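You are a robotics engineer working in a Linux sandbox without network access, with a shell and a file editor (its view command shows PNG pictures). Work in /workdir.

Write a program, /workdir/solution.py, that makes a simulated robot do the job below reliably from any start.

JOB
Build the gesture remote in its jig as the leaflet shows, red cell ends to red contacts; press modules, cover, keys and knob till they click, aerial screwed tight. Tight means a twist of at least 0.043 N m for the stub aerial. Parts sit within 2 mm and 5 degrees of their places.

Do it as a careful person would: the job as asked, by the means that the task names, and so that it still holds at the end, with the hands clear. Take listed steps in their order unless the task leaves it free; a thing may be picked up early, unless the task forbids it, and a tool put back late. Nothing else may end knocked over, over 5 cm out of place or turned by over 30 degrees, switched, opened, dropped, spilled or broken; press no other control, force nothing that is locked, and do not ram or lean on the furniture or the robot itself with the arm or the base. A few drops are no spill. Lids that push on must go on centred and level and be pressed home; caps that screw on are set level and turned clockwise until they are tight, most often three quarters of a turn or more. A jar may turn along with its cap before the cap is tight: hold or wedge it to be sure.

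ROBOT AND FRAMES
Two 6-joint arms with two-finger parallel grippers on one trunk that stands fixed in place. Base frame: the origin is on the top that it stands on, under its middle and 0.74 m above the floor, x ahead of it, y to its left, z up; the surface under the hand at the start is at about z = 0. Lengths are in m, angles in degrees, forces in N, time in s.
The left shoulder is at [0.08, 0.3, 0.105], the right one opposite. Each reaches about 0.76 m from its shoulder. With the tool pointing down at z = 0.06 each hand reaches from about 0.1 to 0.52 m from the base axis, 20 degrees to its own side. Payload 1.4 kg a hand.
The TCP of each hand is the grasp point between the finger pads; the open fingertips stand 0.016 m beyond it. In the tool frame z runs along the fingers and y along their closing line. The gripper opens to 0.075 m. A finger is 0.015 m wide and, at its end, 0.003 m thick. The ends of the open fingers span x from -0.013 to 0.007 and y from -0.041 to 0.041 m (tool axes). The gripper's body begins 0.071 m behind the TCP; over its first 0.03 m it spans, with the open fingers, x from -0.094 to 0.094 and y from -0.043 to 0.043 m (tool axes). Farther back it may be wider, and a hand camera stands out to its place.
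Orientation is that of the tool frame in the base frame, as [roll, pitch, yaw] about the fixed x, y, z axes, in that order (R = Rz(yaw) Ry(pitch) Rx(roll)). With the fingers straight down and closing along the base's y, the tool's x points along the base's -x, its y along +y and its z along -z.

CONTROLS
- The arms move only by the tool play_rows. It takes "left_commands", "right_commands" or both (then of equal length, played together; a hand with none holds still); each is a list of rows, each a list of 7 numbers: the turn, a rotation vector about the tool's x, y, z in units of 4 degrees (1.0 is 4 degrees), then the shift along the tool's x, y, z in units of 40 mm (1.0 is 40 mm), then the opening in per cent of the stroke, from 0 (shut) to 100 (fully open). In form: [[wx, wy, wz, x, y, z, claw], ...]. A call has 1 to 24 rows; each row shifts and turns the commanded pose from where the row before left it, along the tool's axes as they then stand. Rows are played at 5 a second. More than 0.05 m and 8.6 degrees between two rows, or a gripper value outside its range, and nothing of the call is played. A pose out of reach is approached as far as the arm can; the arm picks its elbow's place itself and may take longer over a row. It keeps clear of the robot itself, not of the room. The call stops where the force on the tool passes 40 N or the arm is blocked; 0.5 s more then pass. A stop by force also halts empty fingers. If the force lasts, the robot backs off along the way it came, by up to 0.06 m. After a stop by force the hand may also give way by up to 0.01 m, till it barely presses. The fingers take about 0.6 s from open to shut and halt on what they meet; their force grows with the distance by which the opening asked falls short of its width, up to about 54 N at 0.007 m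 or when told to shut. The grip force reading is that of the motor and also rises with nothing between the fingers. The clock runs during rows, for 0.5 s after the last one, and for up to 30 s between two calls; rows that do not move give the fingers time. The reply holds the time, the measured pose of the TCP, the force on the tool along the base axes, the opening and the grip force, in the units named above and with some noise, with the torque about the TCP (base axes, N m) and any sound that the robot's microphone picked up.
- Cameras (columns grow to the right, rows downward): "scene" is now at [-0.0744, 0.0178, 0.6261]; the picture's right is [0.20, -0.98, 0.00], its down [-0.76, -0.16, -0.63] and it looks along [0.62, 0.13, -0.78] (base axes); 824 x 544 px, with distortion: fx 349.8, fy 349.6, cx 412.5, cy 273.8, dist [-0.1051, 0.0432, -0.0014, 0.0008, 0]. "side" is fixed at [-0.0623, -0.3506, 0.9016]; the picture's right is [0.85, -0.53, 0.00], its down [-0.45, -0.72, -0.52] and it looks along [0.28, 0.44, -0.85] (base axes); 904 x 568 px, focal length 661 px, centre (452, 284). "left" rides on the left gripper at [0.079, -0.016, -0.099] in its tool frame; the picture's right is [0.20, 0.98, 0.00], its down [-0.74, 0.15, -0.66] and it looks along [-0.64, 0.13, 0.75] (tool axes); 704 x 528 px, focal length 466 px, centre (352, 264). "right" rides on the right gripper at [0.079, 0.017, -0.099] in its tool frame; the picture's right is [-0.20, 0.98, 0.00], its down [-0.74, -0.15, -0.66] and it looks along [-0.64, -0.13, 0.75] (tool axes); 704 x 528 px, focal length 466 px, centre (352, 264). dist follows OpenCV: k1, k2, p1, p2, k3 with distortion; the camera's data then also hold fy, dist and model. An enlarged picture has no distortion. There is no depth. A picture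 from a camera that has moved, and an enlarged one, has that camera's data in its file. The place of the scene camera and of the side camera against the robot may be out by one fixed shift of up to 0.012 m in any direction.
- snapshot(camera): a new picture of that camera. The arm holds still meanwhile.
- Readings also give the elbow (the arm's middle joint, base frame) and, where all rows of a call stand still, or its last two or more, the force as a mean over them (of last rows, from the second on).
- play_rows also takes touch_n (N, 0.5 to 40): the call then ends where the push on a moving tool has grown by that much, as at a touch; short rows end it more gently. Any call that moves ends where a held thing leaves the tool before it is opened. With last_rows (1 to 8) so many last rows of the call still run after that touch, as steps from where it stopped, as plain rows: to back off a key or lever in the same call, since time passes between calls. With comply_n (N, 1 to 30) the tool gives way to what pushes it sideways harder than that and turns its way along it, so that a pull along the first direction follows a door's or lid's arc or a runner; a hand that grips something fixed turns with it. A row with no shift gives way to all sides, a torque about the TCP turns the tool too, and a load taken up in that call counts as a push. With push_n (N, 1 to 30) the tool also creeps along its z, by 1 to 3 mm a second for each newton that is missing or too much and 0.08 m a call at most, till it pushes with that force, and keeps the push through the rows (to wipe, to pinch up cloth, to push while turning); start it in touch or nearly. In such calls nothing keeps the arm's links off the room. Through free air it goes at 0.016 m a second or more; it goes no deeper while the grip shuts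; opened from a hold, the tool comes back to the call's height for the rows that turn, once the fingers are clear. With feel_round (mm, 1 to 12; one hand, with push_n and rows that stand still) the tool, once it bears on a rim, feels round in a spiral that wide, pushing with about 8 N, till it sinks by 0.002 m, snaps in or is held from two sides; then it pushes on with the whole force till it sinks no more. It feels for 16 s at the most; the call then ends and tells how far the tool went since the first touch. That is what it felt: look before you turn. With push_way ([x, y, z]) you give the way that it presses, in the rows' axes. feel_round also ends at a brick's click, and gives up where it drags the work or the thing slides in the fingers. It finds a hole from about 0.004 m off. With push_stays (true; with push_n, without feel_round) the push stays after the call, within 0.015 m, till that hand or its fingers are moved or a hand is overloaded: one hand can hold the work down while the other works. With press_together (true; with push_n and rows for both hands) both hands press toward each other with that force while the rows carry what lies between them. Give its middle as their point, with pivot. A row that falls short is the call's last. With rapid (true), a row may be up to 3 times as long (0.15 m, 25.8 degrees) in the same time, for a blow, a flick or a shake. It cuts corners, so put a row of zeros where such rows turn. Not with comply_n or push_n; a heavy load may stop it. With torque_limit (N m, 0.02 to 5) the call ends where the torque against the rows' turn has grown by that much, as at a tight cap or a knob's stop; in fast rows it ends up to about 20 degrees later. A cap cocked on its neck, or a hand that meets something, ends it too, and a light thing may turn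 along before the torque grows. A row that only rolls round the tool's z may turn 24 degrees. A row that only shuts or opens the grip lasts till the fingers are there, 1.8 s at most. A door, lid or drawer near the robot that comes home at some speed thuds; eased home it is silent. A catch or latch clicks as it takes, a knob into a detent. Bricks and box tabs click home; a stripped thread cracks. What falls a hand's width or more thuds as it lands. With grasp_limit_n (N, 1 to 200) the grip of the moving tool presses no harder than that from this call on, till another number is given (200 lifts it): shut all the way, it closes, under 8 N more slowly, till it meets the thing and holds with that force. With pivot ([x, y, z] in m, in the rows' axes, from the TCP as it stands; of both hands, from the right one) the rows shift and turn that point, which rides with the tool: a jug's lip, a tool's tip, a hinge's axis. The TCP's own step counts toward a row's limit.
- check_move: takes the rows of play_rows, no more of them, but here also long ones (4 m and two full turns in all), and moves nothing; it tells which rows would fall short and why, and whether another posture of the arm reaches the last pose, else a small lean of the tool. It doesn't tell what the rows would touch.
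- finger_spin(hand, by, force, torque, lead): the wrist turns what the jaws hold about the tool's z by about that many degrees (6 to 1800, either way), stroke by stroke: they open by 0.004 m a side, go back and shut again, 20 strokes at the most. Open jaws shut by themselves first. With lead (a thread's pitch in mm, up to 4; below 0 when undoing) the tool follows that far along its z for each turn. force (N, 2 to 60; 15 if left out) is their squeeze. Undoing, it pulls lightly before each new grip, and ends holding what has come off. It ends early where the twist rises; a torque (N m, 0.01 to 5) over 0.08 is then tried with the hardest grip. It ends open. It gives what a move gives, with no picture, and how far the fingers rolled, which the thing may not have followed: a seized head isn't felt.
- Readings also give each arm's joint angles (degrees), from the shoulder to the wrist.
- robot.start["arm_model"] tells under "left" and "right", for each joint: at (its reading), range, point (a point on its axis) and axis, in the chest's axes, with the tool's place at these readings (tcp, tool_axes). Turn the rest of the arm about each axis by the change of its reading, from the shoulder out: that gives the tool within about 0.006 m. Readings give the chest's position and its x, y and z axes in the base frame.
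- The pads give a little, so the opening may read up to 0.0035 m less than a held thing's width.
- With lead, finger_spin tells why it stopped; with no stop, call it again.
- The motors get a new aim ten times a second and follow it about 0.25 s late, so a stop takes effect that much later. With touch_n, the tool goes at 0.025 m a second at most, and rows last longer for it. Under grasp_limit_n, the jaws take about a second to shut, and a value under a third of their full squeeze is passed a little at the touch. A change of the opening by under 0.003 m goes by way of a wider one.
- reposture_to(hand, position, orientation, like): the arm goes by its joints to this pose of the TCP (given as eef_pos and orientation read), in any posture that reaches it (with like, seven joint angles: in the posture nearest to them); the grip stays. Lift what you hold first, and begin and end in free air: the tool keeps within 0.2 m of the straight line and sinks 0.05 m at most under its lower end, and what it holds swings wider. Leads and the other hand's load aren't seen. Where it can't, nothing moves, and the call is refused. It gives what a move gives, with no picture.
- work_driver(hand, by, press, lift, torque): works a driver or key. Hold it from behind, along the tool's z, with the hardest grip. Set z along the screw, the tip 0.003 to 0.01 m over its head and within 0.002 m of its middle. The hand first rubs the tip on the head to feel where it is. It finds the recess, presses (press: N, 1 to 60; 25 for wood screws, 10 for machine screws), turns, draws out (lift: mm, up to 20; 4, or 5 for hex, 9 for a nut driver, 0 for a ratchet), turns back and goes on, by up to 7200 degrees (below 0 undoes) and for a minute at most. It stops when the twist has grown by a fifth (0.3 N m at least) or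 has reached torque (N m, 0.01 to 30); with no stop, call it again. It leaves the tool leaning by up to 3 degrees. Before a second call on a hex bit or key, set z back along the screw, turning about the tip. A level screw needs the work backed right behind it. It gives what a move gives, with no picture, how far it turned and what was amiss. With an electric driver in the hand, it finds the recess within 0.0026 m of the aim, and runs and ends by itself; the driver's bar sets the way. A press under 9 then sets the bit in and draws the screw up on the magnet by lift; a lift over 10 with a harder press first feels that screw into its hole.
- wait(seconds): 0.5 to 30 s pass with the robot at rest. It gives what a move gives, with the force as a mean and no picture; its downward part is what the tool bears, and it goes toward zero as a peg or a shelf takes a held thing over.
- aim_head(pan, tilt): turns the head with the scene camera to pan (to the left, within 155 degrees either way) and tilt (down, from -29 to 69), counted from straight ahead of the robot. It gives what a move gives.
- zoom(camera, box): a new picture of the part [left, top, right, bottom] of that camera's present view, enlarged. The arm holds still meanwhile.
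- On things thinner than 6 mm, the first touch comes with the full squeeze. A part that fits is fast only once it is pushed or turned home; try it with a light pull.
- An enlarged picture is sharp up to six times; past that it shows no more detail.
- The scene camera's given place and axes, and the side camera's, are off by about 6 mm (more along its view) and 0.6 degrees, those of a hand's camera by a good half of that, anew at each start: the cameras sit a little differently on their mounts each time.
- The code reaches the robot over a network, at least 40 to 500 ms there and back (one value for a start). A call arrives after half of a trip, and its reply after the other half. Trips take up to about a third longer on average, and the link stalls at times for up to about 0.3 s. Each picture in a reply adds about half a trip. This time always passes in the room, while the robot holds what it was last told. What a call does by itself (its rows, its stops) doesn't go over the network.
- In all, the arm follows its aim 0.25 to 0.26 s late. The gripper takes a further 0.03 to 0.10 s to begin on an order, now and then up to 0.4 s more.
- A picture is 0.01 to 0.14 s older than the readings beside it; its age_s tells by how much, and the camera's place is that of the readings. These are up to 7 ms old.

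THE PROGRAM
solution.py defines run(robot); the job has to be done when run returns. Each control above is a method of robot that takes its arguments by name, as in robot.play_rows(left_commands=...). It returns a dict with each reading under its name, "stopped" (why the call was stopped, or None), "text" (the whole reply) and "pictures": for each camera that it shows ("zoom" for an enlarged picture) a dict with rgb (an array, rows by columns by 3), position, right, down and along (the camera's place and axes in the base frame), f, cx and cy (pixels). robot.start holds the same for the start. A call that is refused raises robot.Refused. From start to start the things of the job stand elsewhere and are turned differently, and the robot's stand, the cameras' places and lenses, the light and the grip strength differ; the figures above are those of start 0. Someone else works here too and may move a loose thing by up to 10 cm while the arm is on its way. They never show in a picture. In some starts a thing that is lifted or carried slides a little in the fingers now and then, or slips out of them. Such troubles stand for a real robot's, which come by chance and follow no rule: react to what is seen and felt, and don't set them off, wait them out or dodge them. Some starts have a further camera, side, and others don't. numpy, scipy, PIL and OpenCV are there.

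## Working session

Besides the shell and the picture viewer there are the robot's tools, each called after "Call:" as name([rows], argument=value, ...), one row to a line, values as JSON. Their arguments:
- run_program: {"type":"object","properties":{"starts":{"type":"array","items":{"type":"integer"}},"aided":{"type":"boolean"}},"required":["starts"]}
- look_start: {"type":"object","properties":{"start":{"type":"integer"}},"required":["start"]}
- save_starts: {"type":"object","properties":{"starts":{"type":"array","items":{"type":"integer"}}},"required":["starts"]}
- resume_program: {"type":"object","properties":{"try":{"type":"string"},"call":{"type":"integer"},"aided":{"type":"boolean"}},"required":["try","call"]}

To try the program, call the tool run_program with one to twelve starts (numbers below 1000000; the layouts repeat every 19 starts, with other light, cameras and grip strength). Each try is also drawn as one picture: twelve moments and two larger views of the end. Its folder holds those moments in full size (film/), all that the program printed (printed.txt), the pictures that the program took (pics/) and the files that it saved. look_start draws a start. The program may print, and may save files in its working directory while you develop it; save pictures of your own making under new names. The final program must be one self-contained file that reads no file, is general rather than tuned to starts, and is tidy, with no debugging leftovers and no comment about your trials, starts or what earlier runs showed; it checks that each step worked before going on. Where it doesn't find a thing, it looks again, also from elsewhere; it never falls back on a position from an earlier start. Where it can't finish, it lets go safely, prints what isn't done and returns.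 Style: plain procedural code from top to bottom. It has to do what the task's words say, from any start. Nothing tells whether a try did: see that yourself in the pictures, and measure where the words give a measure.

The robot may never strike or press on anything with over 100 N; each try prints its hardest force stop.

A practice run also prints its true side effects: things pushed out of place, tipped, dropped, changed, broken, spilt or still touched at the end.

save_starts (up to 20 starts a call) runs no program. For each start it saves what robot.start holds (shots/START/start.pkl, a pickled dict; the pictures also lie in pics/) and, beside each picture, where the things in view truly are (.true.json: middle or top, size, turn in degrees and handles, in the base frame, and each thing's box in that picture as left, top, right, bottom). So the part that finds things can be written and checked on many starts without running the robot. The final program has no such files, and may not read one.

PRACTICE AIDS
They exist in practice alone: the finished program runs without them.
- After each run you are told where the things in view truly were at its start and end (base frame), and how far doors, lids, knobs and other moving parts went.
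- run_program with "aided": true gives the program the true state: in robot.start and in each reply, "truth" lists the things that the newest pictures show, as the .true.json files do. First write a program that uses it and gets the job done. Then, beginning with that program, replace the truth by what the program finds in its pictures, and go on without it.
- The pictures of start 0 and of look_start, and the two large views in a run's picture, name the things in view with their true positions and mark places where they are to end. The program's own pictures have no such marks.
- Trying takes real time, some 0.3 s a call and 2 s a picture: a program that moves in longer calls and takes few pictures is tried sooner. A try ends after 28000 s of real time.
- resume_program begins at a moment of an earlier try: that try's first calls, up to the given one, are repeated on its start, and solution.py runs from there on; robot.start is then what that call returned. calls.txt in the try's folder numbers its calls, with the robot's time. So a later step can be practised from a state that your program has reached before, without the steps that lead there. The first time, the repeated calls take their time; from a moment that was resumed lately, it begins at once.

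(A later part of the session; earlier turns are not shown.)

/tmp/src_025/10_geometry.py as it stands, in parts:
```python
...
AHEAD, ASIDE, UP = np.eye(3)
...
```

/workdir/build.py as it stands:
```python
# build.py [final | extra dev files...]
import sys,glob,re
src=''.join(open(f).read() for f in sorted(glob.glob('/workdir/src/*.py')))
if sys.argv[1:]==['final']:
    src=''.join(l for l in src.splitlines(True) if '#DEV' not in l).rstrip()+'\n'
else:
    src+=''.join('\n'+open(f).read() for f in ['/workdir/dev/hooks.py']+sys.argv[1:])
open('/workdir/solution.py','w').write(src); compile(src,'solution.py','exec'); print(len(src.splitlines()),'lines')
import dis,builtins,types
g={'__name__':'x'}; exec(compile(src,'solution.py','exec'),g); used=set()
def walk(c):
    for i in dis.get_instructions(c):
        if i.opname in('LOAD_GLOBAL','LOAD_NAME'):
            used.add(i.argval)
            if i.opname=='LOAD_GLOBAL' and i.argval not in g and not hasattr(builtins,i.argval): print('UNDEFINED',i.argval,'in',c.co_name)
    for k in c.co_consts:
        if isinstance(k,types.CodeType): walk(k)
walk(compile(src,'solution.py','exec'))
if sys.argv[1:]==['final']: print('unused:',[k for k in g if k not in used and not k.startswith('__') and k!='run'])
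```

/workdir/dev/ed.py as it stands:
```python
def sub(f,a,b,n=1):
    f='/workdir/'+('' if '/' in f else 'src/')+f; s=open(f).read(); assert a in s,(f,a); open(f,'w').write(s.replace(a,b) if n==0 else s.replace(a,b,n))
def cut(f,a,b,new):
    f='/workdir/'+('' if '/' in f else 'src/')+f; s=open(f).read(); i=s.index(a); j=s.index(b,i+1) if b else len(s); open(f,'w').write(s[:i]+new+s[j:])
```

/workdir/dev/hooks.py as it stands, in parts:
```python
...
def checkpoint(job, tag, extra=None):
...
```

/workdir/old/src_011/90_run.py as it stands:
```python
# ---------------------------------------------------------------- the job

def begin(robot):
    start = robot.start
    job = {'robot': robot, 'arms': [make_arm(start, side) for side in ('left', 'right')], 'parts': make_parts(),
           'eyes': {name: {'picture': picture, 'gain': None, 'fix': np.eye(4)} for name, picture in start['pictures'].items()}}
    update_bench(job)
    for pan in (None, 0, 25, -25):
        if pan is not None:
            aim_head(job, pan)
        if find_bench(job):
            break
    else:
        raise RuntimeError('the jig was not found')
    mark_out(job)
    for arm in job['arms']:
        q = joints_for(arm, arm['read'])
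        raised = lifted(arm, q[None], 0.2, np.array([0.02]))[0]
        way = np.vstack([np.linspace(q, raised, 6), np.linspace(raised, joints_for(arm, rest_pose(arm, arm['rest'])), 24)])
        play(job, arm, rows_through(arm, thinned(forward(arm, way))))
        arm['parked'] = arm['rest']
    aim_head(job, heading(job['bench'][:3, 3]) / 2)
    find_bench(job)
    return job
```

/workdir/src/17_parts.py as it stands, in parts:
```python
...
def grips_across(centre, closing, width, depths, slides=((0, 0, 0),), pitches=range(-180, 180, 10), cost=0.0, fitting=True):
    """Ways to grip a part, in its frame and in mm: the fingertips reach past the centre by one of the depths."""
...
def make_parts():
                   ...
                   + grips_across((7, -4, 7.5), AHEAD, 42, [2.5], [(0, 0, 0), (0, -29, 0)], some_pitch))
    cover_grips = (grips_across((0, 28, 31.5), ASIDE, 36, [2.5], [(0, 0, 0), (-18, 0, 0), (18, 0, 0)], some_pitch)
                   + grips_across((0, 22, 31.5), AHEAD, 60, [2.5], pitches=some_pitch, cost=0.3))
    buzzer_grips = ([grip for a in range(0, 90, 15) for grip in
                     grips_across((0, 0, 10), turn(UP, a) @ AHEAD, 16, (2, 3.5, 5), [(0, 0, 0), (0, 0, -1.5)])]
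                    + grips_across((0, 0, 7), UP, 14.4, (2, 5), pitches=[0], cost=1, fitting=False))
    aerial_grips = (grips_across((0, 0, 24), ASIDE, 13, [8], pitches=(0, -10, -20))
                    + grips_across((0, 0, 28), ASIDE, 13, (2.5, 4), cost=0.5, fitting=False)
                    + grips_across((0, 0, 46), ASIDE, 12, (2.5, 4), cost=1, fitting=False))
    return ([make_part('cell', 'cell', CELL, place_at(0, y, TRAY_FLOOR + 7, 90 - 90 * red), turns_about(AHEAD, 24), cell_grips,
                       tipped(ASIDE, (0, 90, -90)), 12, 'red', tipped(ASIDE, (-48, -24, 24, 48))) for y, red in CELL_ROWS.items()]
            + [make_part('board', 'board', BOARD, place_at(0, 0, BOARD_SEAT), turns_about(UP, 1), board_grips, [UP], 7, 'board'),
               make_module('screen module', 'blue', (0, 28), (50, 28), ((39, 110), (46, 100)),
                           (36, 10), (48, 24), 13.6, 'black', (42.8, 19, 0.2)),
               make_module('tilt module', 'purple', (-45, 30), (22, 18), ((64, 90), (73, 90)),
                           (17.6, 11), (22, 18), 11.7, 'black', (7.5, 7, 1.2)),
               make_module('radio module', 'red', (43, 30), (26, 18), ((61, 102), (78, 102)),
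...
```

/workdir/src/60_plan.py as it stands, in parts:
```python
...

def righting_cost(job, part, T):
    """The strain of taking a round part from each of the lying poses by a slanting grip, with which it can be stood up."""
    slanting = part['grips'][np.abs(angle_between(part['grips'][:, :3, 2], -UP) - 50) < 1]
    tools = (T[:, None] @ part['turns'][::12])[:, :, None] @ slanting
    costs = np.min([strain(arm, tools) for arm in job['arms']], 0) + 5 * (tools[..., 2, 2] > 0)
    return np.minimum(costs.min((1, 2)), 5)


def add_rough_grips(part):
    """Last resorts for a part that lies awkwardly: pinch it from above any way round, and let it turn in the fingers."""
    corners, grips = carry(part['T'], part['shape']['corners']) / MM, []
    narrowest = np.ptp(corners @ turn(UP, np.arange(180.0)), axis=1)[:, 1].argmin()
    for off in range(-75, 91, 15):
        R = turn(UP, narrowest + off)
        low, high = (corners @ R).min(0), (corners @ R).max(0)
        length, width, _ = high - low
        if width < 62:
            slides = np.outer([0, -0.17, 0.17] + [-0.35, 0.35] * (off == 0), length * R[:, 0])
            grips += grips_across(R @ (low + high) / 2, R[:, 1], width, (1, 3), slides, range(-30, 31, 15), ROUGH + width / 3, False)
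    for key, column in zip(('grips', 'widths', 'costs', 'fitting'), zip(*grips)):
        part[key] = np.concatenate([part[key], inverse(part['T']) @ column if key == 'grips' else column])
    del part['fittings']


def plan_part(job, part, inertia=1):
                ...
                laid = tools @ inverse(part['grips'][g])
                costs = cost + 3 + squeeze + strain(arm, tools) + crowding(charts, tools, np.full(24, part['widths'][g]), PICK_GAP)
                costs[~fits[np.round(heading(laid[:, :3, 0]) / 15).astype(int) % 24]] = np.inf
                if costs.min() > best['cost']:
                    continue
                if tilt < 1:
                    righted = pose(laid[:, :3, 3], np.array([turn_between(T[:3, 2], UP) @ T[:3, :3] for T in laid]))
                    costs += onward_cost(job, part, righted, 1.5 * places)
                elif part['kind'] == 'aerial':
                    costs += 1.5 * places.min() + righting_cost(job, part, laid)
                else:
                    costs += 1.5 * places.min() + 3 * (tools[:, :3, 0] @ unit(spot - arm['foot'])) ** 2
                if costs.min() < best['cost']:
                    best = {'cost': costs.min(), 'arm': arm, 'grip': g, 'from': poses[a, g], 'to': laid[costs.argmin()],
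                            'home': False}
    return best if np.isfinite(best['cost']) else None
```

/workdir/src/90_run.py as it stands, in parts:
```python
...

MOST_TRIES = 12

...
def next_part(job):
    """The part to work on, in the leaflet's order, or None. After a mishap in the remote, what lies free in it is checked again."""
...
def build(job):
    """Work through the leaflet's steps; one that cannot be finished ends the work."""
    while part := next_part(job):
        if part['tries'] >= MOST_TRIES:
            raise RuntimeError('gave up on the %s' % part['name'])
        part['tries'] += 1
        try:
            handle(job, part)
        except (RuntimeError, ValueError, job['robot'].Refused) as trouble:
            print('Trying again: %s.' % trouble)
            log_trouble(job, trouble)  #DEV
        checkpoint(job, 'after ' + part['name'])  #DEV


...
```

```bash
cd /workdir; cat > /tmp/e1.py <<'EOF'
import sys; sys.path.insert(0,'dev')
from ed import *
sub('src/60_plan.py',"""                elif part['kind'] == 'aerial':
                    costs += 1.5 * places.min() + righting_cost(job, part, laid)
""","")
cut('src/60_plan.py',"def righting_cost","def add_rough_grips","")
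sub('src/17_parts.py',"grips_across((0, 0, 46), ASIDE, 12, (2.5, 4), cost=1, fitting=False)","grips_across((0, 0, 40), ASIDE, 12.5, (-1, 2.5), cost=1, fitting=False)")
sub('src/90_run.py',"""        checkpoint(job, 'after ' + part['name'])  #DEV""","""        part['tries'] *= not part['done']
        checkpoint(job, 'after ' + part['name'])  #DEV""")
EOF
python /tmp/e1.py; python build.py >/dev/null; time python dev/t33.py aerial 14; grep -n "AERIAL" src/15_things.py
```

```text
 0 aerial [ 156 -406] 90: r18.3(9,10)>90 r10.2(41,-50)>0 l0.7(0,0)
 1 aerial [455 -76] 90: r18.3(-9,-10)>90 r11.0(-41,50)>0 r0.8(-10,-10)
 2 aerial [368 192] 90: l18.1(-1,-0)>90 r17.8(-1,-0)>90 r9.9(41,-50)>0 r0.5(-10,-10)
 3 aerial [ 419 -325] 90: r18.2(-9,-10)>90 r11.0(-41,50)>0 r0.8(-10,-10)
 4 aerial [ 445 -273] 90: r10.4(-41,50)>0 r0.3(0,0)
 5 aerial [446 259] 90: l17.4(1,-0)>90 r11.2(-41,50)>0 r0.8(-10,-10)
 6 aerial [ 345 -132] 90: r18.1(-1,-0)>90 r11.0(-41,50)>0 r0.8(-10,-10)
 7 aerial [378 334] 90: l9.9(41,-50)>0 r0.8(-10,-10)
 8 aerial [264 409] 90: l12.4(-41,50)>0 r0.8(-10,-10)
 9 aerial [ 471 -179] 90: r18.3(-9,-10)>90 r10.7(-41,50)>0 r0.3(0,0)
10 aerial [ 455 -295] 90: r17.2(1,-0)>90 r17.9(-1,-0)>90 r10.7(-41,50)>0 r0.3(0,0)
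11 aerial [ 369 -396] 90: r10.7(-41,50)>0 r0.3(0,0)
12 aerial [235 375] 90: l12.0(-41,50)>0 r0.3(0,0)
13 aerial [ 448 -200] 90: r10.7(-41,50)>0 r0.3(0,0)
52:AERIAL = [cone('brass', 0, 0, 0, 9, 12.8, sides=24), cone('black', 0, 0, 9, 32, 13, sides=24),
real	0m9.033s
user	0m17.385s
sys	0m0.212s
```

```bash
cd /workdir; cat > /tmp/e1.py <<'EOF'
import sys; sys.path.insert(0,'dev')
from ed import *
sub('src/90_run.py',"MOST_TRIES = 12","MOST_TRIES, MOST_STEPS = 12, 100")
sub('src/90_run.py',"""    while part := next_part(job):
        if part['tries'] >= MOST_TRIES:""","""    for _ in range(MOST_STEPS):
        part = next_part(job)
        if part is None:
            return
        if part['tries'] >= MOST_TRIES:""")
EOF
python /tmp/e1.py; python build.py; rm -rf runs/*/pics
```

```text
2445 lines
```

Call:
run_program(starts=[95,96,98,100,101,102,105,106,107,110,111,112])

```text
start 95: the program ran to its end; ended at 1282 s after 917 calls; force stops 0; side effects: none; picture: runs/027_start95/film.png
truly, at the start (base frame, m): red-tipped cell middle [0.148, 0.19, 0.007], turned 166.0 degrees; red-tipped cell middle [0.273, 0.256, 0.025], turned 97.0 degrees; red-tipped cell middle [0.213, 0.564, 0.007], turned -173.0 degrees; main board middle [0.44, 0.375, 0.043], turned -90.0 degrees; tilt module middle [0.229, -0.246, 0.006], turned -22.0 degrees; screen module middle [0.483, 0.044, 0.025], turned 98.0 degrees; radio module middle [0.19, -0.113, 0.007], turned 111.0 degrees; buzzer middle [0.348, 0.417, 0.025], turned 110.0 degrees; remote cover middle [0.403, -0.147, 0.036], turned 0.0 degrees; blue key cap middle [0.161, -0.164, 0.006], turned -3.0 degrees; purple key cap middle [0.213, 0.234, 0.024], turned -155.0 degrees; yellow key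 cap middle [0.211, -0.159, 0.024], turned 48.0 degrees; green key cap middle [0.145, 0.004, 0.006], turned -137.0 degrees; red key cap middle [0.262, 0.047, 0.024], turned -23.0 degrees; white key cap middle [0.156, 0.121, 0.006], turned 164.0 degrees; speed knob middle [0.171, 0.235, 0.008], turned 62.0 degrees
truly, at the end (base frame, m): red-tipped cell middle [0.378, 0.16, 0.028], turned -90.0 degrees; red-tipped cell middle [0.322, 0.16, 0.028], turned -90.0 degrees; main board middle [0.35, 0.16, 0.052], turned -90.0 degrees; screen module middle [0.378, 0.16, 0.046], turned 89.0 degrees; radio module middle [0.38, 0.117, 0.045], turned 89.0 degrees; buzzer middle [0.331, 0.193, 0.046], turned 179.0 degrees; remote cover middle [0.35, 0.16, 0.049], turned -90.0 degrees; blue key cap middle [0.346, 0.168, 0.064], turned -21.0 degrees; purple key cap middle [0.346, 0.138, 0.064], turned -158.0 degrees; yellow key cap middle [0.346, 0.108, 0.064], turned -77.0 degrees; green key cap middle [0.317, 0.168, 0.064], turned -143.0 degrees; red key cap middle [0.317, 0.138, 0.064], turned -25.0 degrees; white key cap middle [0.317, 0.108, 0.064], turned 109.0 degrees; speed knob middle [0.331, 0.22, 0.066], turned -27.0 degrees; stub aerial middle [0.384, 0.091, 0.098], turned -66.0 degrees; yellow duster middle [0.138, -0.572, 0.026], its own corners [[0.203, -0.639, 0.014], [0.099, -0.653, 0.009], [0.035, -0.514, 0.024], [0.228, -0.545, 0.019]], 29% lying open
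The remote is built.

start 96: the program ran to its end; ended at 1654 s after 1167 calls; force stops 0; side effects: none; picture: runs/027_start96/film.png
truly, at the start (base frame, m): red-tipped cell middle [0.26, 0.418, 0.017], turned 109.0 degrees; red-tipped cell middle [0.154, -0.087, 0.007], turned -113.0 degrees; red-tipped cell middle [0.318, 0.38, 0.025], turned 87.0 degrees; main board middle [0.44, 0.275, 0.043], turned -90.0 degrees; tilt module middle [0.383, -0.279, 0.024], turned 122.0 degrees; screen module middle [0.349, -0.213, 0.025], turned 124.0 degrees; radio module middle [0.479, 0.004, 0.025], turned -172.0 degrees; buzzer middle [0.229, 0.323, 0.025], turned -4.0 degrees; remote cover middle [0.44, -0.155, 0.036], turned -90.0 degrees; blue key cap middle [0.175, -0.184, 0.006], turned -20.0 degrees; purple key cap middle [0.345, -0.11, 0.024], turned 95.0 degrees; yellow key cap middle [0.174, -0.083, 0.008], turned 174.0 degrees; green key cap middle [0.311, -0.126, 0.024], turned -85.0 degrees; red key cap middle [0.215, -0.314, 0.006], turned 6.0 degrees; white key cap middle [0.163, -0.261, 0.006], turned 83.0 degrees; speed knob middle [0.338, 0.222, 0.026], turned -70.0 degrees
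truly, at the end (base frame, m): red-tipped cell middle [0.323, 0.061, 0.028], turned -90.0 degrees; red-tipped cell middle [0.379, 0.061, 0.028], turned -90.0 degrees; red-tipped cell middle [0.351, 0.061, 0.028], turned 90.0 degrees; main board middle [0.35, 0.061, 0.052], turned -90.0 degrees; tilt module middle [0.381, 0.106, 0.046], turned 89.0 degrees; screen module middle [0.378, 0.06, 0.046], turned -91.0 degrees; buzzer middle [0.331, 0.094, 0.046], turned 89.0 degrees; remote cover middle [0.35, 0.06, 0.049], turned -90.0 degrees; blue key cap middle [0.346, 0.069, 0.064], turned -53.0 degrees; purple key cap middle [0.346, 0.039, 0.064], turned 167.0 degrees; yellow key cap middle [0.346, 0.009, 0.064], turned -87.0 degrees; green key cap middle [0.317, 0.069, 0.064], turned 94.0 degrees; red key cap middle [0.317, 0.039, 0.064], turned -102.0 degrees; white key cap middle [0.317, 0.009, 0.064], turned -90.0 degrees; speed knob middle [0.331, 0.121, 0.066], turned -162.0 degrees; stub aerial middle [0.384, -0.009, 0.098], turned -11.0 degrees
Trying again: the fingers did not get round the radio module.
The remote is built.

start 98: the program ran to its end; ended at 1436 s after 903 calls; force stops 0; side effects: none; picture: runs/027_start98/film.png
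truly, at the start (base frame, m): red-tipped cell middle [0.101, 0.109, 0.007], turned -17.0 degrees; red-tipped cell middle [0.146, 0.047, 0.021], turned 8.0 degrees; red-tipped cell middle [0.17, 0.137, 0.025], turned -160.0 degrees; main board middle [0.39, 0.275, 0.043], turned -90.0 degrees; tilt module middle [0.4, -0.03, 0.024], turned -174.0 degrees; screen module middle [0.205, 0.05, 0.025], turned -89.0 degrees; radio module middle [0.136, -0.13, 0.009], turned -53.0 degrees; buzzer middle [0.226, 0.43, 0.008], turned 28.0 degrees; remote cover middle [0.358, -0.22, 0.036], turned 86.0 degrees; blue key cap middle [0.188, -0.038, 0.024], turned 0.0 degrees; purple key cap middle [0.386, 0.05, 0.024], turned 79.0 degrees; yellow key cap middle [0.155, -0.303, 0.006], turned 137.0 degrees; green key cap middle [0.138, -0.087, 0.008], turned -66.0 degrees; red key cap middle [0.193, -0.313, 0.006], turned 171.0 degrees; white key cap middle [0.09, -0.094, 0.006], turned 35.0 degrees; speed knob middle [0.188, 0.382, 0.026], turned -47.0 degrees
truly, at the end (base frame, m): red-tipped cell middle [0.273, 0.061, 0.028], turned -90.0 degrees; red-tipped cell middle [0.3, 0.061, 0.028], turned 90.0 degrees; red-tipped cell middle [0.329, 0.061, 0.028], turned -90.0 degrees; main board middle [0.3, 0.061, 0.052], turned -90.0 degrees; tilt module middle [0.331, 0.106, 0.045], turned 90.0 degrees; screen module middle [0.328, 0.06, 0.046], turned -91.0 degrees; radio module middle [0.33, 0.017, 0.046], turned 90.0 degrees; buzzer middle [0.281, 0.094, 0.046], turned 90.0 degrees; remote cover middle [0.3, 0.061, 0.049], turned -90.0 degrees; blue key cap middle [0.296, 0.069, 0.064], turned -50.0 degrees; purple key cap middle [0.296, 0.039, 0.064], turned 78.0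 degrees; yellow key cap middle [0.296, 0.009, 0.064], turned 120.0 degrees; green key cap middle [0.267, 0.069, 0.064], turned -13.0 degrees; red key cap middle [0.267, 0.039, 0.064], turned 18.0 degrees; white key cap middle [0.267, 0.009, 0.064], turned -9.0 degrees; speed knob middle [0.281, 0.121, 0.066], turned 65.0 degrees
Trying again: the buzzer is not where it was.
Trying again: the buzzer is not where it was.
Trying again: the cover is not where it was.
The remote is built.

start 100: the program ran to its end; ended at 2276 s after 1355 calls; force stops 0; side effects: none; picture: runs/027_start100/film.png
truly, at the start (base frame, m): red-tipped cell middle [0.157, 0.222, 0.007], turned 69.0 degrees; red-tipped cell middle [0.437, 0.15, 0.025], turned 110.0 degrees; red-tipped cell middle [0.394, 0.38, 0.025], turned 10.0 degrees; main board middle [0.315, 0.216, 0.037], turned 172.0 degrees; tilt module middle [0.51, 0.068, 0.024], turned 129.0 degrees; screen module middle [0.293, -0.304, 0.007], turned -17.0 degrees; radio module middle [0.331, -0.134, 0.025], turned 40.0 degrees; buzzer middle [0.346, -0.052, 0.025], turned 31.0 degrees; remote cover middle [0.44, -0.155, 0.036], turned -90.0 degrees; blue key cap middle [0.159, -0.214, 0.006], turned 12.0 degrees; purple key cap middle [0.172, -0.037, 0.006], turned 47.0 degrees; yellow key cap middle [0.254, 0.076, 0.024], turned -13.0 degrees; green key cap middle [0.187, 0.045, 0.006], turned 100.0 degrees; red key cap middle [0.188, -0.17, 0.006], turned -149.0 degrees; white key cap middle [0.36, -0.315, 0.006], turned -23.0 degrees; speed knob middle [0.262, 0.04, 0.026], turned -169.0 degrees
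truly, at the end (base frame, m): red-tipped cell middle [0.323, 0.06, 0.028], turned -90.0 degrees; red-tipped cell middle [0.379, 0.06, 0.028], turned -90.0 degrees; red-tipped cell middle [0.351, 0.06, 0.028], turned 90.0 degrees; main board middle [0.351, 0.061, 0.052], turned -90.0 degrees; tilt module middle [0.381, 0.106, 0.045], turned -92.0 degrees; screen module middle [0.379, 0.061, 0.046], turned -90.0 degrees; radio module middle [0.381, 0.018, 0.045], turned 90.0 degrees; buzzer middle [0.331, 0.094, 0.046], turned 1.0 degrees; remote cover middle [0.351, 0.061, 0.049], turned -90.0 degrees; blue key cap middle [0.347, 0.069, 0.064], turned 165.0 degrees; purple key cap middle [0.347, 0.039, 0.064], turned -117.0 degrees; yellow key cap middle [0.347, 0.009, 0.064], turned 154.0 degrees; green key cap middle [0.318, 0.069, 0.064], turned -39.0 degrees; red key cap middle [0.318, 0.039, 0.064], turned -171.0 degrees; white key cap middle [0.318, 0.009, 0.064], turned 141.0 degrees; speed knob middle [0.331, 0.121, 0.066], turned -155.0 degrees
Trying again: the board turned in the fingers.
Trying again: the board slipped from the fingers.
The remote is built.

start 101: the program ran to its end; ended at 2066 s after 1392 calls; force stops 0; side effects: none; picture: runs/027_start101/film.png
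truly, at the start (base frame, m): red-tipped cell middle [0.205, 0.135, 0.025], turned -74.0 degrees; red-tipped cell middle [0.222, 0.035, 0.025], turned 50.0 degrees; red-tipped cell middle [0.286, 0.299, 0.025], turned -168.0 degrees; main board middle [0.44, 0.275, 0.043], turned -90.0 degrees; tilt module middle [0.157, -0.038, 0.006], turned -164.0 degrees; screen module middle [0.159, -0.272, 0.007], turned -17.0 degrees; radio module middle [0.168, -0.128, 0.007], turned 38.0 degrees; buzzer middle [0.4, 0.389, 0.025], turned 42.0 degrees; remote cover middle [0.377, -0.23, 0.036], turned 87.0 degrees; blue key cap middle [0.26, -0.328, 0.006], turned 28.0 degrees; purple key cap middle [0.464, -0.132, 0.024], turned -91.0 degrees; yellow key cap middle [0.473, -0.033, 0.024], turned -101.0 degrees; green key cap middle [0.3, -0.113, 0.024], turned -60.0 degrees; red key cap middle [0.264, -0.024, 0.024], turned 37.0 degrees; white key cap middle [0.452, -0.081, 0.024], turned 89.0 degrees; speed knob middle [0.171, 0.227, 0.008], turned -57.0 degrees
truly, at the end (base frame, m): red-tipped cell middle [0.35, 0.061, 0.028], turned 90.0 degrees; red-tipped cell middle [0.378, 0.061, 0.028], turned -90.0 degrees; red-tipped cell middle [0.322, 0.061, 0.028], turned -90.0 degrees; main board middle [0.35, 0.061, 0.052], turned -90.0 degrees; tilt module middle [0.38, 0.106, 0.045], turned 88.0 degrees; screen module middle [0.378, 0.061, 0.047], turned -90.0 degrees; radio module middle [0.359, 0.024, 0.046], turned 0.0 degrees; buzzer middle [0.33, 0.094, 0.046], turned 1.0 degrees; remote cover middle [0.35, 0.061, 0.049], turned -90.0 degrees; blue key cap middle [0.346, 0.069, 0.064], turned 129.0 degrees; purple key cap middle [0.346, 0.039, 0.064], turned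 -77.0 degrees; yellow key cap middle [0.346, 0.009, 0.064], turned 139.0 degrees; green key cap middle [0.317, 0.069, 0.064], turned 120.0 degrees; red key cap middle [0.317, 0.039, 0.064], turned -50.0 degrees; white key cap middle [0.317, 0.009, 0.064], turned -46.0 degrees; speed knob middle [0.33, 0.121, 0.066], turned 151.0 degrees
Trying again: the fingers did not get round the radio module.
Trying again: the fingers did not get round the board.
Trying again: the fingers did not get round the board.
Trying again: the red key lies awkwardly in the fingers.
The remote is built.

start 102: the program ran to its end; ended at 840 s after 587 calls; force stops 0; side effects: none; picture: runs/027_start102/film.png
truly, at the start (base frame, m): red-tipped cell middle [0.146, 0.222, 0.007], turned 165.0 degrees; red-tipped cell middle [0.142, -0.095, 0.007], turned 157.0 degrees; red-tipped cell middle [0.337, 0.341, 0.025], turned 59.0 degrees; main board middle [0.44, 0.275, 0.043], turned -90.0 degrees; tilt module middle [0.227, 0.207, 0.024], turned 45.0 degrees; screen module middle [0.182, 0.016, 0.009], turned -69.0 degrees; radio module middle [0.268, -0.226, 0.025], turned -2.0 degrees; buzzer middle [0.246, 0.108, 0.025], turned 175.0 degrees; remote cover middle [0.426, -0.14, 0.036], turned -107.0 degrees; blue key cap middle [0.357, -0.286, 0.008], turned -180.0 degrees; purple key cap middle [0.143, -0.135, 0.006], turned -87.0 degrees; yellow key cap middle [0.18, -0.13, 0.006], turned 157.0 degrees; green key cap middle [0.393, -0.275, 0.024], turned 171.0 degrees; red key cap middle [0.19, -0.224, 0.006], turned -96.0 degrees; white key cap middle [0.31, -0.261, 0.024], turned 35.0 degrees; speed knob middle [0.369, 0.418, 0.012], turned 3.0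 degrees
truly, at the end (base frame, m): red-tipped cell middle [0.35, 0.061, 0.028], turned 90.0 degrees; red-tipped cell middle [0.323, 0.061, 0.028], turned -90.0 degrees; red-tipped cell middle [0.378, 0.058, 0.034], turned -90.0 degrees; main board middle [0.44, 0.275, 0.043], turned -90.0 degrees; tilt module middle [0.227, 0.207, 0.024], turned 45.0 degrees; screen module middle [0.182, 0.016, 0.009], turned -69.0 degrees; radio module middle [0.268, -0.226, 0.025], turned -2.0 degrees; buzzer middle [0.246, 0.108, 0.025], turned 175.0 degrees; remote cover middle [0.426, -0.14, 0.036], turned -107.0 degrees; blue key cap middle [0.357, -0.286, 0.008], turned -180.0 degrees; purple key cap middle [0.143, -0.135, 0.006], turned -87.0 degrees; yellow key cap middle [0.18, -0.13, 0.006], turned 157.0 degrees; green key cap middle [0.393, -0.275, 0.024], turned 171.0 degrees; red key cap middle [0.19, -0.224, 0.006], turned -96.0 degrees; white key cap middle [0.31, -0.261, 0.024], turned 35.0 degrees; speed knob middle [0.369, 0.418, 0.012], turned 3.0 degrees
Trying again: the cell lies awkwardly in the fingers.
Stopped: gave up on the cell.
Not fitted: cell, board, screen module, tilt module, radio module, buzzer, cover, blue key, purple key, yellow key, green key, red key, white key, knob, aerial.

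start 105: the program ran to its end; ended at 486 s after 293 calls; force stops 0; side effects: none; picture: runs/027_start105/film.png
truly, at the start (base frame, m): red-tipped cell middle [0.28, -0.213, 0.025], turned 131.0 degrees; red-tipped cell middle [0.287, 0.189, 0.025], turned 126.0 degrees; red-tipped cell middle [0.113, 0.306, 0.007], turned -105.0 degrees; main board middle [0.44, 0.175, 0.043], turned -90.0 degrees; tilt module middle [0.142, -0.062, 0.006], turned -25.0 degrees; screen module middle [0.177, -0.173, 0.009], turned 148.0 degrees; radio module middle [0.5, 0.006, 0.025], turned 148.0 degrees; buzzer middle [0.319, 0.282, 0.025], turned 118.0 degrees; remote cover middle [0.433, -0.294, 0.036], turned 7.0 degrees; blue key cap middle [0.215, -0.018, 0.024], turned -26.0 degrees; purple key cap middle [0.348, -0.429, 0.006], turned 78.0 degrees; yellow key cap middle [0.211, -0.362, 0.024], turned 82.0 degrees; green key cap middle [0.346, -0.173, 0.024], turned 113.0 degrees; red key cap middle [0.218, -0.12, 0.024], turned 124.0 degrees; white key cap middle [0.217, -0.268, 0.024], turned -47.0 degrees; speed knob middle [0.165, 0.209, 0.008], turned 134.0 degrees
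truly, at the end (base frame, m): red-tipped cell middle [0.378, -0.041, 0.028], turned -90.0 degrees; red-tipped cell middle [0.35, -0.04, 0.028], turned 90.0 degrees; red-tipped cell middle [0.113, 0.306, 0.007], turned -105.0 degrees; main board middle [0.44, 0.175, 0.043], turned -90.0 degrees; tilt module middle [0.142, -0.062, 0.006], turned -25.0 degrees; screen module middle [0.177, -0.173, 0.009], turned 148.0 degrees; radio module middle [0.5, 0.006, 0.025], turned 148.0 degrees; buzzer middle [0.319, 0.282, 0.025], turned 118.0 degrees; remote cover middle [0.433, -0.294, 0.036], turned 8.0 degrees; blue key cap middle [0.215, -0.018, 0.024], turned -26.0 degrees; purple key cap middle [0.348, -0.429, 0.006], turned 78.0 degrees; yellow key cap middle [0.211, -0.362, 0.024], turned 82.0 degrees; green key cap middle [0.346, -0.173, 0.024], turned 113.0 degrees; red key cap middle [0.218, -0.12, 0.024], turned 124.0 degrees; white key cap middle [0.217, -0.268, 0.024], turned -46.0 degrees; speed knob middle [0.165, 0.209, 0.008], turned 134.0 degrees
Trying again: the left hand was stopped.
Trying again: the left hand did not get through.
Trying again: the left hand did not get through.
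Trying again: the left hand did not get through.
Trying again: the left hand did not get through.
Trying again: the left hand did not get through.
Trying again: the left hand did not get through.
Trying again: the left hand did not get through.
Trying again: the left hand did not get through.
Trying again: the left hand did not get through.
Trying again: the left hand did not get through.
Trying again: the left hand did not get through.
Stopped: gave up on the cell.
Not fitted: cell, board, screen module, tilt module, radio module, buzzer, cover, blue key, purple key, yellow key, green key, red key, white key, knob, aerial.

start 106: the program ran to its end; ended at 1353 s after 942 calls; force stops 0; side effects: none; picture: runs/027_start106/film.png
truly, at the start (base frame, m): red-tipped cell middle [0.404, 0.238, 0.007], turned -176.0 degrees; red-tipped cell middle [0.185, -0.236, 0.007], turned 75.0 degrees; red-tipped cell middle [0.239, 0.059, 0.025], turned -109.0 degrees; main board middle [0.44, -0.025, 0.043], turned -90.0 degrees; tilt module middle [0.345, -0.413, 0.024], turned 33.0 degrees; screen module middle [0.234, -0.366, 0.025], turned -131.0 degrees; radio module middle [0.292, -0.642, 0.007], turned 159.0 degrees; buzzer middle [0.146, -0.18, 0.007], turned 162.0 degrees; remote cover middle [0.44, -0.455, 0.036], turned -90.0 degrees; blue key cap middle [0.371, -0.349, 0.024], turned 89.0 degrees; purple key cap middle [0.274, -0.528, 0.024], turned 82.0 degrees; yellow key cap middle [0.332, -0.525, 0.024], turned -117.0 degrees; green key cap middle [0.181, -0.462, 0.006], turned 179.0 degrees; red key cap middle [0.428, -0.257, 0.024], turned -96.0 degrees; white key cap middle [0.329, -0.609, 0.006], turned 11.0 degrees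; speed knob middle [0.15, 0.015, 0.008], turned -156.0 degrees
truly, at the end (base frame, m): red-tipped cell middle [0.322, -0.24, 0.028], turned -91.0 degrees; red-tipped cell middle [0.378, -0.24, 0.028], turned -91.0 degrees; red-tipped cell middle [0.35, -0.24, 0.028], turned 90.0 degrees; main board middle [0.35, -0.24, 0.052], turned -91.0 degrees; tilt module middle [0.381, -0.195, 0.045], turned -89.0 degrees; screen module middle [0.378, -0.24, 0.046], turned 89.0 degrees; radio module middle [0.38, -0.283, 0.045], turned -91.0 degrees; remote cover middle [0.35, -0.24, 0.049], turned -90.0 degrees; blue key cap middle [0.346, -0.232, 0.064], turned -179.0 degrees; purple key cap middle [0.346, -0.262, 0.064], turned 83.0 degrees; yellow key cap middle [0.345, -0.292, 0.064], turned -36.0 degrees; green key cap middle [0.317, -0.231, 0.064], turned 10.0 degrees; red key cap middle [0.317, -0.261, 0.064], turned -173.0 degrees; white key cap middle [0.316, -0.291, 0.064], turned -3.0 degrees; speed knob middle [0.331, -0.179, 0.066], turned 114.0 degrees; stub aerial middle [0.383, -0.309, 0.098], turned -98.0 degrees
The remote is built.

start 107: the program ran to its end; ended at 1632 s after 1120 calls; force stops 0; side effects: none; picture: runs/027_start107/film.png
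truly, at the start (base frame, m): red-tipped cell middle [0.142, 0.117, 0.007], turned -93.0 degrees; red-tipped cell middle [0.219, -0.025, 0.025], turned -116.0 degrees; red-tipped cell middle [0.449, -0.108, 0.025], turned -64.0 degrees; main board middle [0.44, 0.175, 0.043], turned -90.0 degrees; tilt module middle [0.278, -0.202, 0.024], turned 96.0 degrees; screen module middle [0.19, -0.23, 0.009], turned -88.0 degrees; radio module middle [0.266, 0.002, 0.025], turned -137.0 degrees; buzzer middle [0.502, -0.012, 0.025], turned -84.0 degrees; remote cover middle [0.44, -0.255, 0.036], turned -90.0 degrees; blue key cap middle [0.351, -0.187, 0.024], turned -48.0 degrees; purple key cap middle [0.295, -0.248, 0.024], turned -52.0 degrees; yellow key cap middle [0.244, -0.388, 0.008], turned 1.0 degrees; green key cap middle [0.178, -0.11, 0.006], turned 128.0 degrees; red key cap middle [0.287, -0.387, 0.008], turned -179.0 degrees; white key cap middle [0.289, -0.42, 0.006], turned -70.0 degrees; speed knob middle [0.179, 0.231, 0.008], turned -157.0 degrees
truly, at the end (base frame, m): red-tipped cell middle [0.322, -0.04, 0.028], turned -90.0 degrees; red-tipped cell middle [0.35, -0.04, 0.028], turned 90.0 degrees; red-tipped cell middle [0.378, -0.04, 0.028], turned -90.0 degrees; main board middle [0.35, -0.04, 0.052], turned -91.0 degrees; tilt module middle [0.381, 0.005, 0.045], turned 89.0 degrees; screen module middle [0.378, -0.04, 0.046], turned 89.0 degrees; radio module middle [0.38, -0.083, 0.045], turned -91.0 degrees; buzzer middle [0.33, -0.007, 0.046], turned 180.0 degrees; remote cover middle [0.35, -0.04, 0.049], turned -90.0 degrees; blue key cap middle [0.346, -0.032, 0.064], turned -139.0 degrees; purple key cap middle [0.346, -0.062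, 0.064], turned -54.0 degrees; yellow key cap middle [0.345, -0.092, 0.064], turned 107.0 degrees; green key cap middle [0.317, -0.032, 0.064], turned -6.0 degrees; red key cap middle [0.317, -0.062, 0.064], turned 32.0 degrees; white key cap middle [0.316, -0.092, 0.064], turned -70.0 degrees; speed knob middle [0.331, 0.02, 0.066], turned -57.0 degrees
Trying again: the cell is not where it was.
Trying again: the fingers did not get round the yellow key.
The remote is built.

start 110: the program ran to its end; ended at 1222 s after 861 calls; force stops 0; side effects: none; picture: runs/027_start110/film.png
truly, at the start (base frame, m): red-tipped cell middle [0.167, -0.171, 0.007], turned 153.0 degrees; red-tipped cell middle [0.353, 0.335, 0.025], turned -7.0 degrees; red-tipped cell middle [0.212, 0.043, 0.025], turned 103.0 degrees; main board middle [0.44, 0.225, 0.043], turned -90.0 degrees; tilt module middle [0.267, 0.033, 0.024], turned 1.0 degrees; screen module middle [0.252, -0.048, 0.025], turned -65.0 degrees; radio module middle [0.211, 0.108, 0.025], turned -6.0 degrees; buzzer middle [0.148, -0.038, 0.007], turned -157.0 degrees; remote cover middle [0.418, -0.229, 0.036], turned -4.0 degrees; blue key cap middle [0.513, -0.139, 0.024], turned -57.0 degrees; purple key cap middle [0.445, 0.016, 0.024], turned 159.0 degrees; yellow key cap middle [0.357, -0.132, 0.024], turned -15.0 degrees; green key cap middle [0.298, -0.347, 0.006], turned -172.0 degrees; red key cap middle [0.243, -0.3, 0.024], turned -113.0 degrees; white key cap middle [0.148, -0.09, 0.006], turned 118.0 degrees; speed knob middle [0.225, 0.374, 0.008], turned -162.0 degrees
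truly, at the end (base frame, m): red-tipped cell middle [0.322, 0.011, 0.028], turned -90.0 degrees; red-tipped cell middle [0.35, 0.01, 0.028], turned 90.0 degrees; main board middle [0.35, 0.01, 0.052], turned -91.0 degrees; tilt module middle [0.381, 0.055, 0.045], turned -91.0 degrees; screen module middle [0.378, 0.01, 0.046], turned -91.0 degrees; radio module middle [0.38, -0.033, 0.045], turned -90.0 degrees; buzzer middle [0.331, 0.044, 0.046], turned 89.0 degrees; remote cover middle [0.35, 0.01, 0.049], turned -90.0 degrees; blue key cap middle [0.346, 0.019, 0.064], turned -28.0 degrees; purple key cap middle [0.346, -0.011, 0.064], turned -174.0 degrees; yellow key cap middle [0.346, -0.041, 0.064], turned -91.0 degrees; green key cap middle [0.317, 0.019, 0.064], turned 38.0 degrees; red key cap middle [0.317, -0.011, 0.064], turned 159.0 degrees; white key cap middle [0.317, -0.041, 0.064], turned 119.0 degrees; speed knob middle [0.331, 0.071, 0.066], turned 1.0 degrees; stub aerial middle [0.384, -0.059, 0.098], turned -97.0 degrees
The remote is built.

start 111: the program ran to its end; ended at 959 s after 608 calls; force stops 0; side effects: none; picture: runs/027_start111/film.png
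truly, at the start (base frame, m): red-tipped cell middle [0.454, -0.094, 0.025], turned 136.0 degrees; red-tipped cell middle [0.207, 0.126, 0.025], turned -23.0 degrees; red-tipped cell middle [0.141, 0.003, 0.007], turned -178.0 degrees; main board middle [0.44, 0.175, 0.043], turned -90.0 degrees; tilt module middle [0.369, 0.096, 0.024], turned -157.0 degrees; screen module middle [0.187, -0.288, 0.012], turned 43.0 degrees; radio module middle [0.439, 0.008, 0.025], turned 99.0 degrees; buzzer middle [0.359, 0.18, 0.025], turned 130.0 degrees; remote cover middle [0.44, -0.313, 0.036], turned -99.0 degrees; blue key cap middle [0.332, -0.239, 0.024], turned 127.0 degrees; purple key cap middle [0.219, 0.017, 0.024], turned -148.0 degrees; yellow key cap middle [0.336, -0.34, 0.024], turned 45.0 degrees; green key cap middle [0.266, -0.35, 0.024], turned -90.0 degrees; red key cap middle [0.222, -0.42, 0.008], turned -17.0 degrees; white key cap middle [0.153, -0.212, 0.006], turned -18.0 degrees; speed knob middle [0.284, 0.323, 0.008], turned 61.0 degrees
truly, at the end (base frame, m): red-tipped cell middle [0.322, -0.041, 0.028], turned -90.0 degrees; red-tipped cell middle [0.35, -0.04, 0.028], turned 90.0 degrees; red-tipped cell middle [0.378, -0.04, 0.028], turned -90.0 degrees; main board middle [0.351, -0.041, 0.052], turned -90.0 degrees; tilt module middle [0.381, 0.004, 0.045], turned 88.0 degrees; screen module middle [0.142, -0.306, 0.009], turned 63.0 degrees; radio module middle [0.381, -0.084, 0.046], turned 91.0 degrees; buzzer middle [0.331, -0.008, 0.046], turned 90.0 degrees; remote cover middle [0.44, -0.313, 0.036], turned -99.0 degrees; blue key cap middle [0.332, -0.239, 0.024], turned 127.0 degrees; purple key cap middle [0.219, 0.017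, 0.024], turned -148.0 degrees; yellow key cap middle [0.336, -0.34, 0.024], turned 45.0 degrees; green key cap middle [0.266, -0.35, 0.024], turned -90.0 degrees; red key cap middle [0.222, -0.42, 0.008], turned -17.0 degrees; white key cap middle [0.153, -0.212, 0.006], turned -18.0 degrees; speed knob middle [0.284, 0.323, 0.008], turned 61.0 degrees
Trying again: found no steady way to grip the screen module.
Trying again: the fingers did not get round the screen module.
Trying again: the fingers missed the screen module.
Trying again: the right hand did not get through.
Trying again: the right hand did not get through.
Trying again: the right hand did not get through.
Trying again: the right hand did not get through.
Trying again: the fingers did not get round the screen module.
Trying again: the fingers did not get round the screen module.
Trying again: the fingers did not get round the screen module.
Trying again: the fingers missed the screen module.
Trying again: the right hand did not get through.
Stopped: gave up on the screen module.
Not fitted: screen module, cover, blue key, purple key, yellow key, green key, red key, white key, knob, aerial.

start 112: the program ran to its end; ended at 1551 s after 1024 calls; force stops 0; side effects: none; picture: runs/027_start112/film.png
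truly, at the start (base frame, m): red-tipped cell middle [0.512, 0.194, 0.025], turned 83.0 degrees; red-tipped cell middle [0.442, -0.037, 0.025], turned -76.0 degrees; red-tipped cell middle [0.498, -0.001, 0.025], turned -168.0 degrees; main board middle [0.44, 0.175, 0.043], turned -90.0 degrees; tilt module middle [0.303, -0.164, 0.024], turned 28.0 degrees; screen module middle [0.358, 0.086, 0.025], turned 80.0 degrees; radio module middle [0.191, -0.398, 0.007], turned 66.0 degrees; buzzer middle [0.362, 0.316, 0.007], turned 80.0 degrees; remote cover middle [0.463, -0.233, 0.036], turned 93.0 degrees; blue key cap middle [0.332, -0.271, 0.024], turned -14.0 degrees; purple key cap middle [0.233, -0.003, 0.024], turned -47.0 degrees; yellow key cap middle [0.213, -0.096, 0.024], turned -116.0 degrees; green key cap middle [0.16, -0.128, 0.006], turned -118.0 degrees; red key cap middle [0.33, -0.376, 0.024], turned -73.0 degrees; white key cap middle [0.18, -0.304, 0.006], turned 36.0 degrees; speed knob middle [0.145, -0.015, 0.008], turned -144.0 degrees
truly, at the end (base frame, m): red-tipped cell middle [0.322, -0.04, 0.028], turned -90.0 degrees; red-tipped cell middle [0.378, -0.04, 0.028], turned -90.0 degrees; red-tipped cell middle [0.35, -0.04, 0.028], turned 90.0 degrees; main board middle [0.35, -0.04, 0.052], turned -91.0 degrees; screen module middle [0.378, -0.04, 0.046], turned 90.0 degrees; radio module middle [0.379, -0.083, 0.045], turned 89.0 degrees; buzzer middle [0.33, -0.006, 0.046], turned 179.0 degrees; remote cover middle [0.35, -0.04, 0.049], turned -91.0 degrees; blue key cap middle [0.346, -0.031, 0.064], turned -15.0 degrees; purple key cap middle [0.346, -0.061, 0.064], turned -46.0 degrees; yellow key cap middle [0.345,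 -0.091, 0.064], turned 170.0 degrees; green key cap middle [0.317, -0.031, 0.064], turned 43.0 degrees; red key cap middle [0.317, -0.061, 0.064], turned -9.0 degrees; white key cap middle [0.316, -0.091, 0.064], turned 171.0 degrees; speed knob middle [0.331, 0.021, 0.066], turned -159.0 degrees; stub aerial middle [0.383, -0.109, 0.098], turned 156.0 degrees
Trying again: the buzzer lies awkwardly in the fingers.
The remote is built.
```

```bash
cd /workdir; rm -rf runs/*/pics; ./lg 027 101 400 'plan|DONE|NOT YET|ERR|placed|pushed|pressed' | grep -n -i -A14 -B3 'radio\|board' | cut -c1-200 | sed -n 1,130p
```

```text
grep: /log.txt: No such file or directory
```

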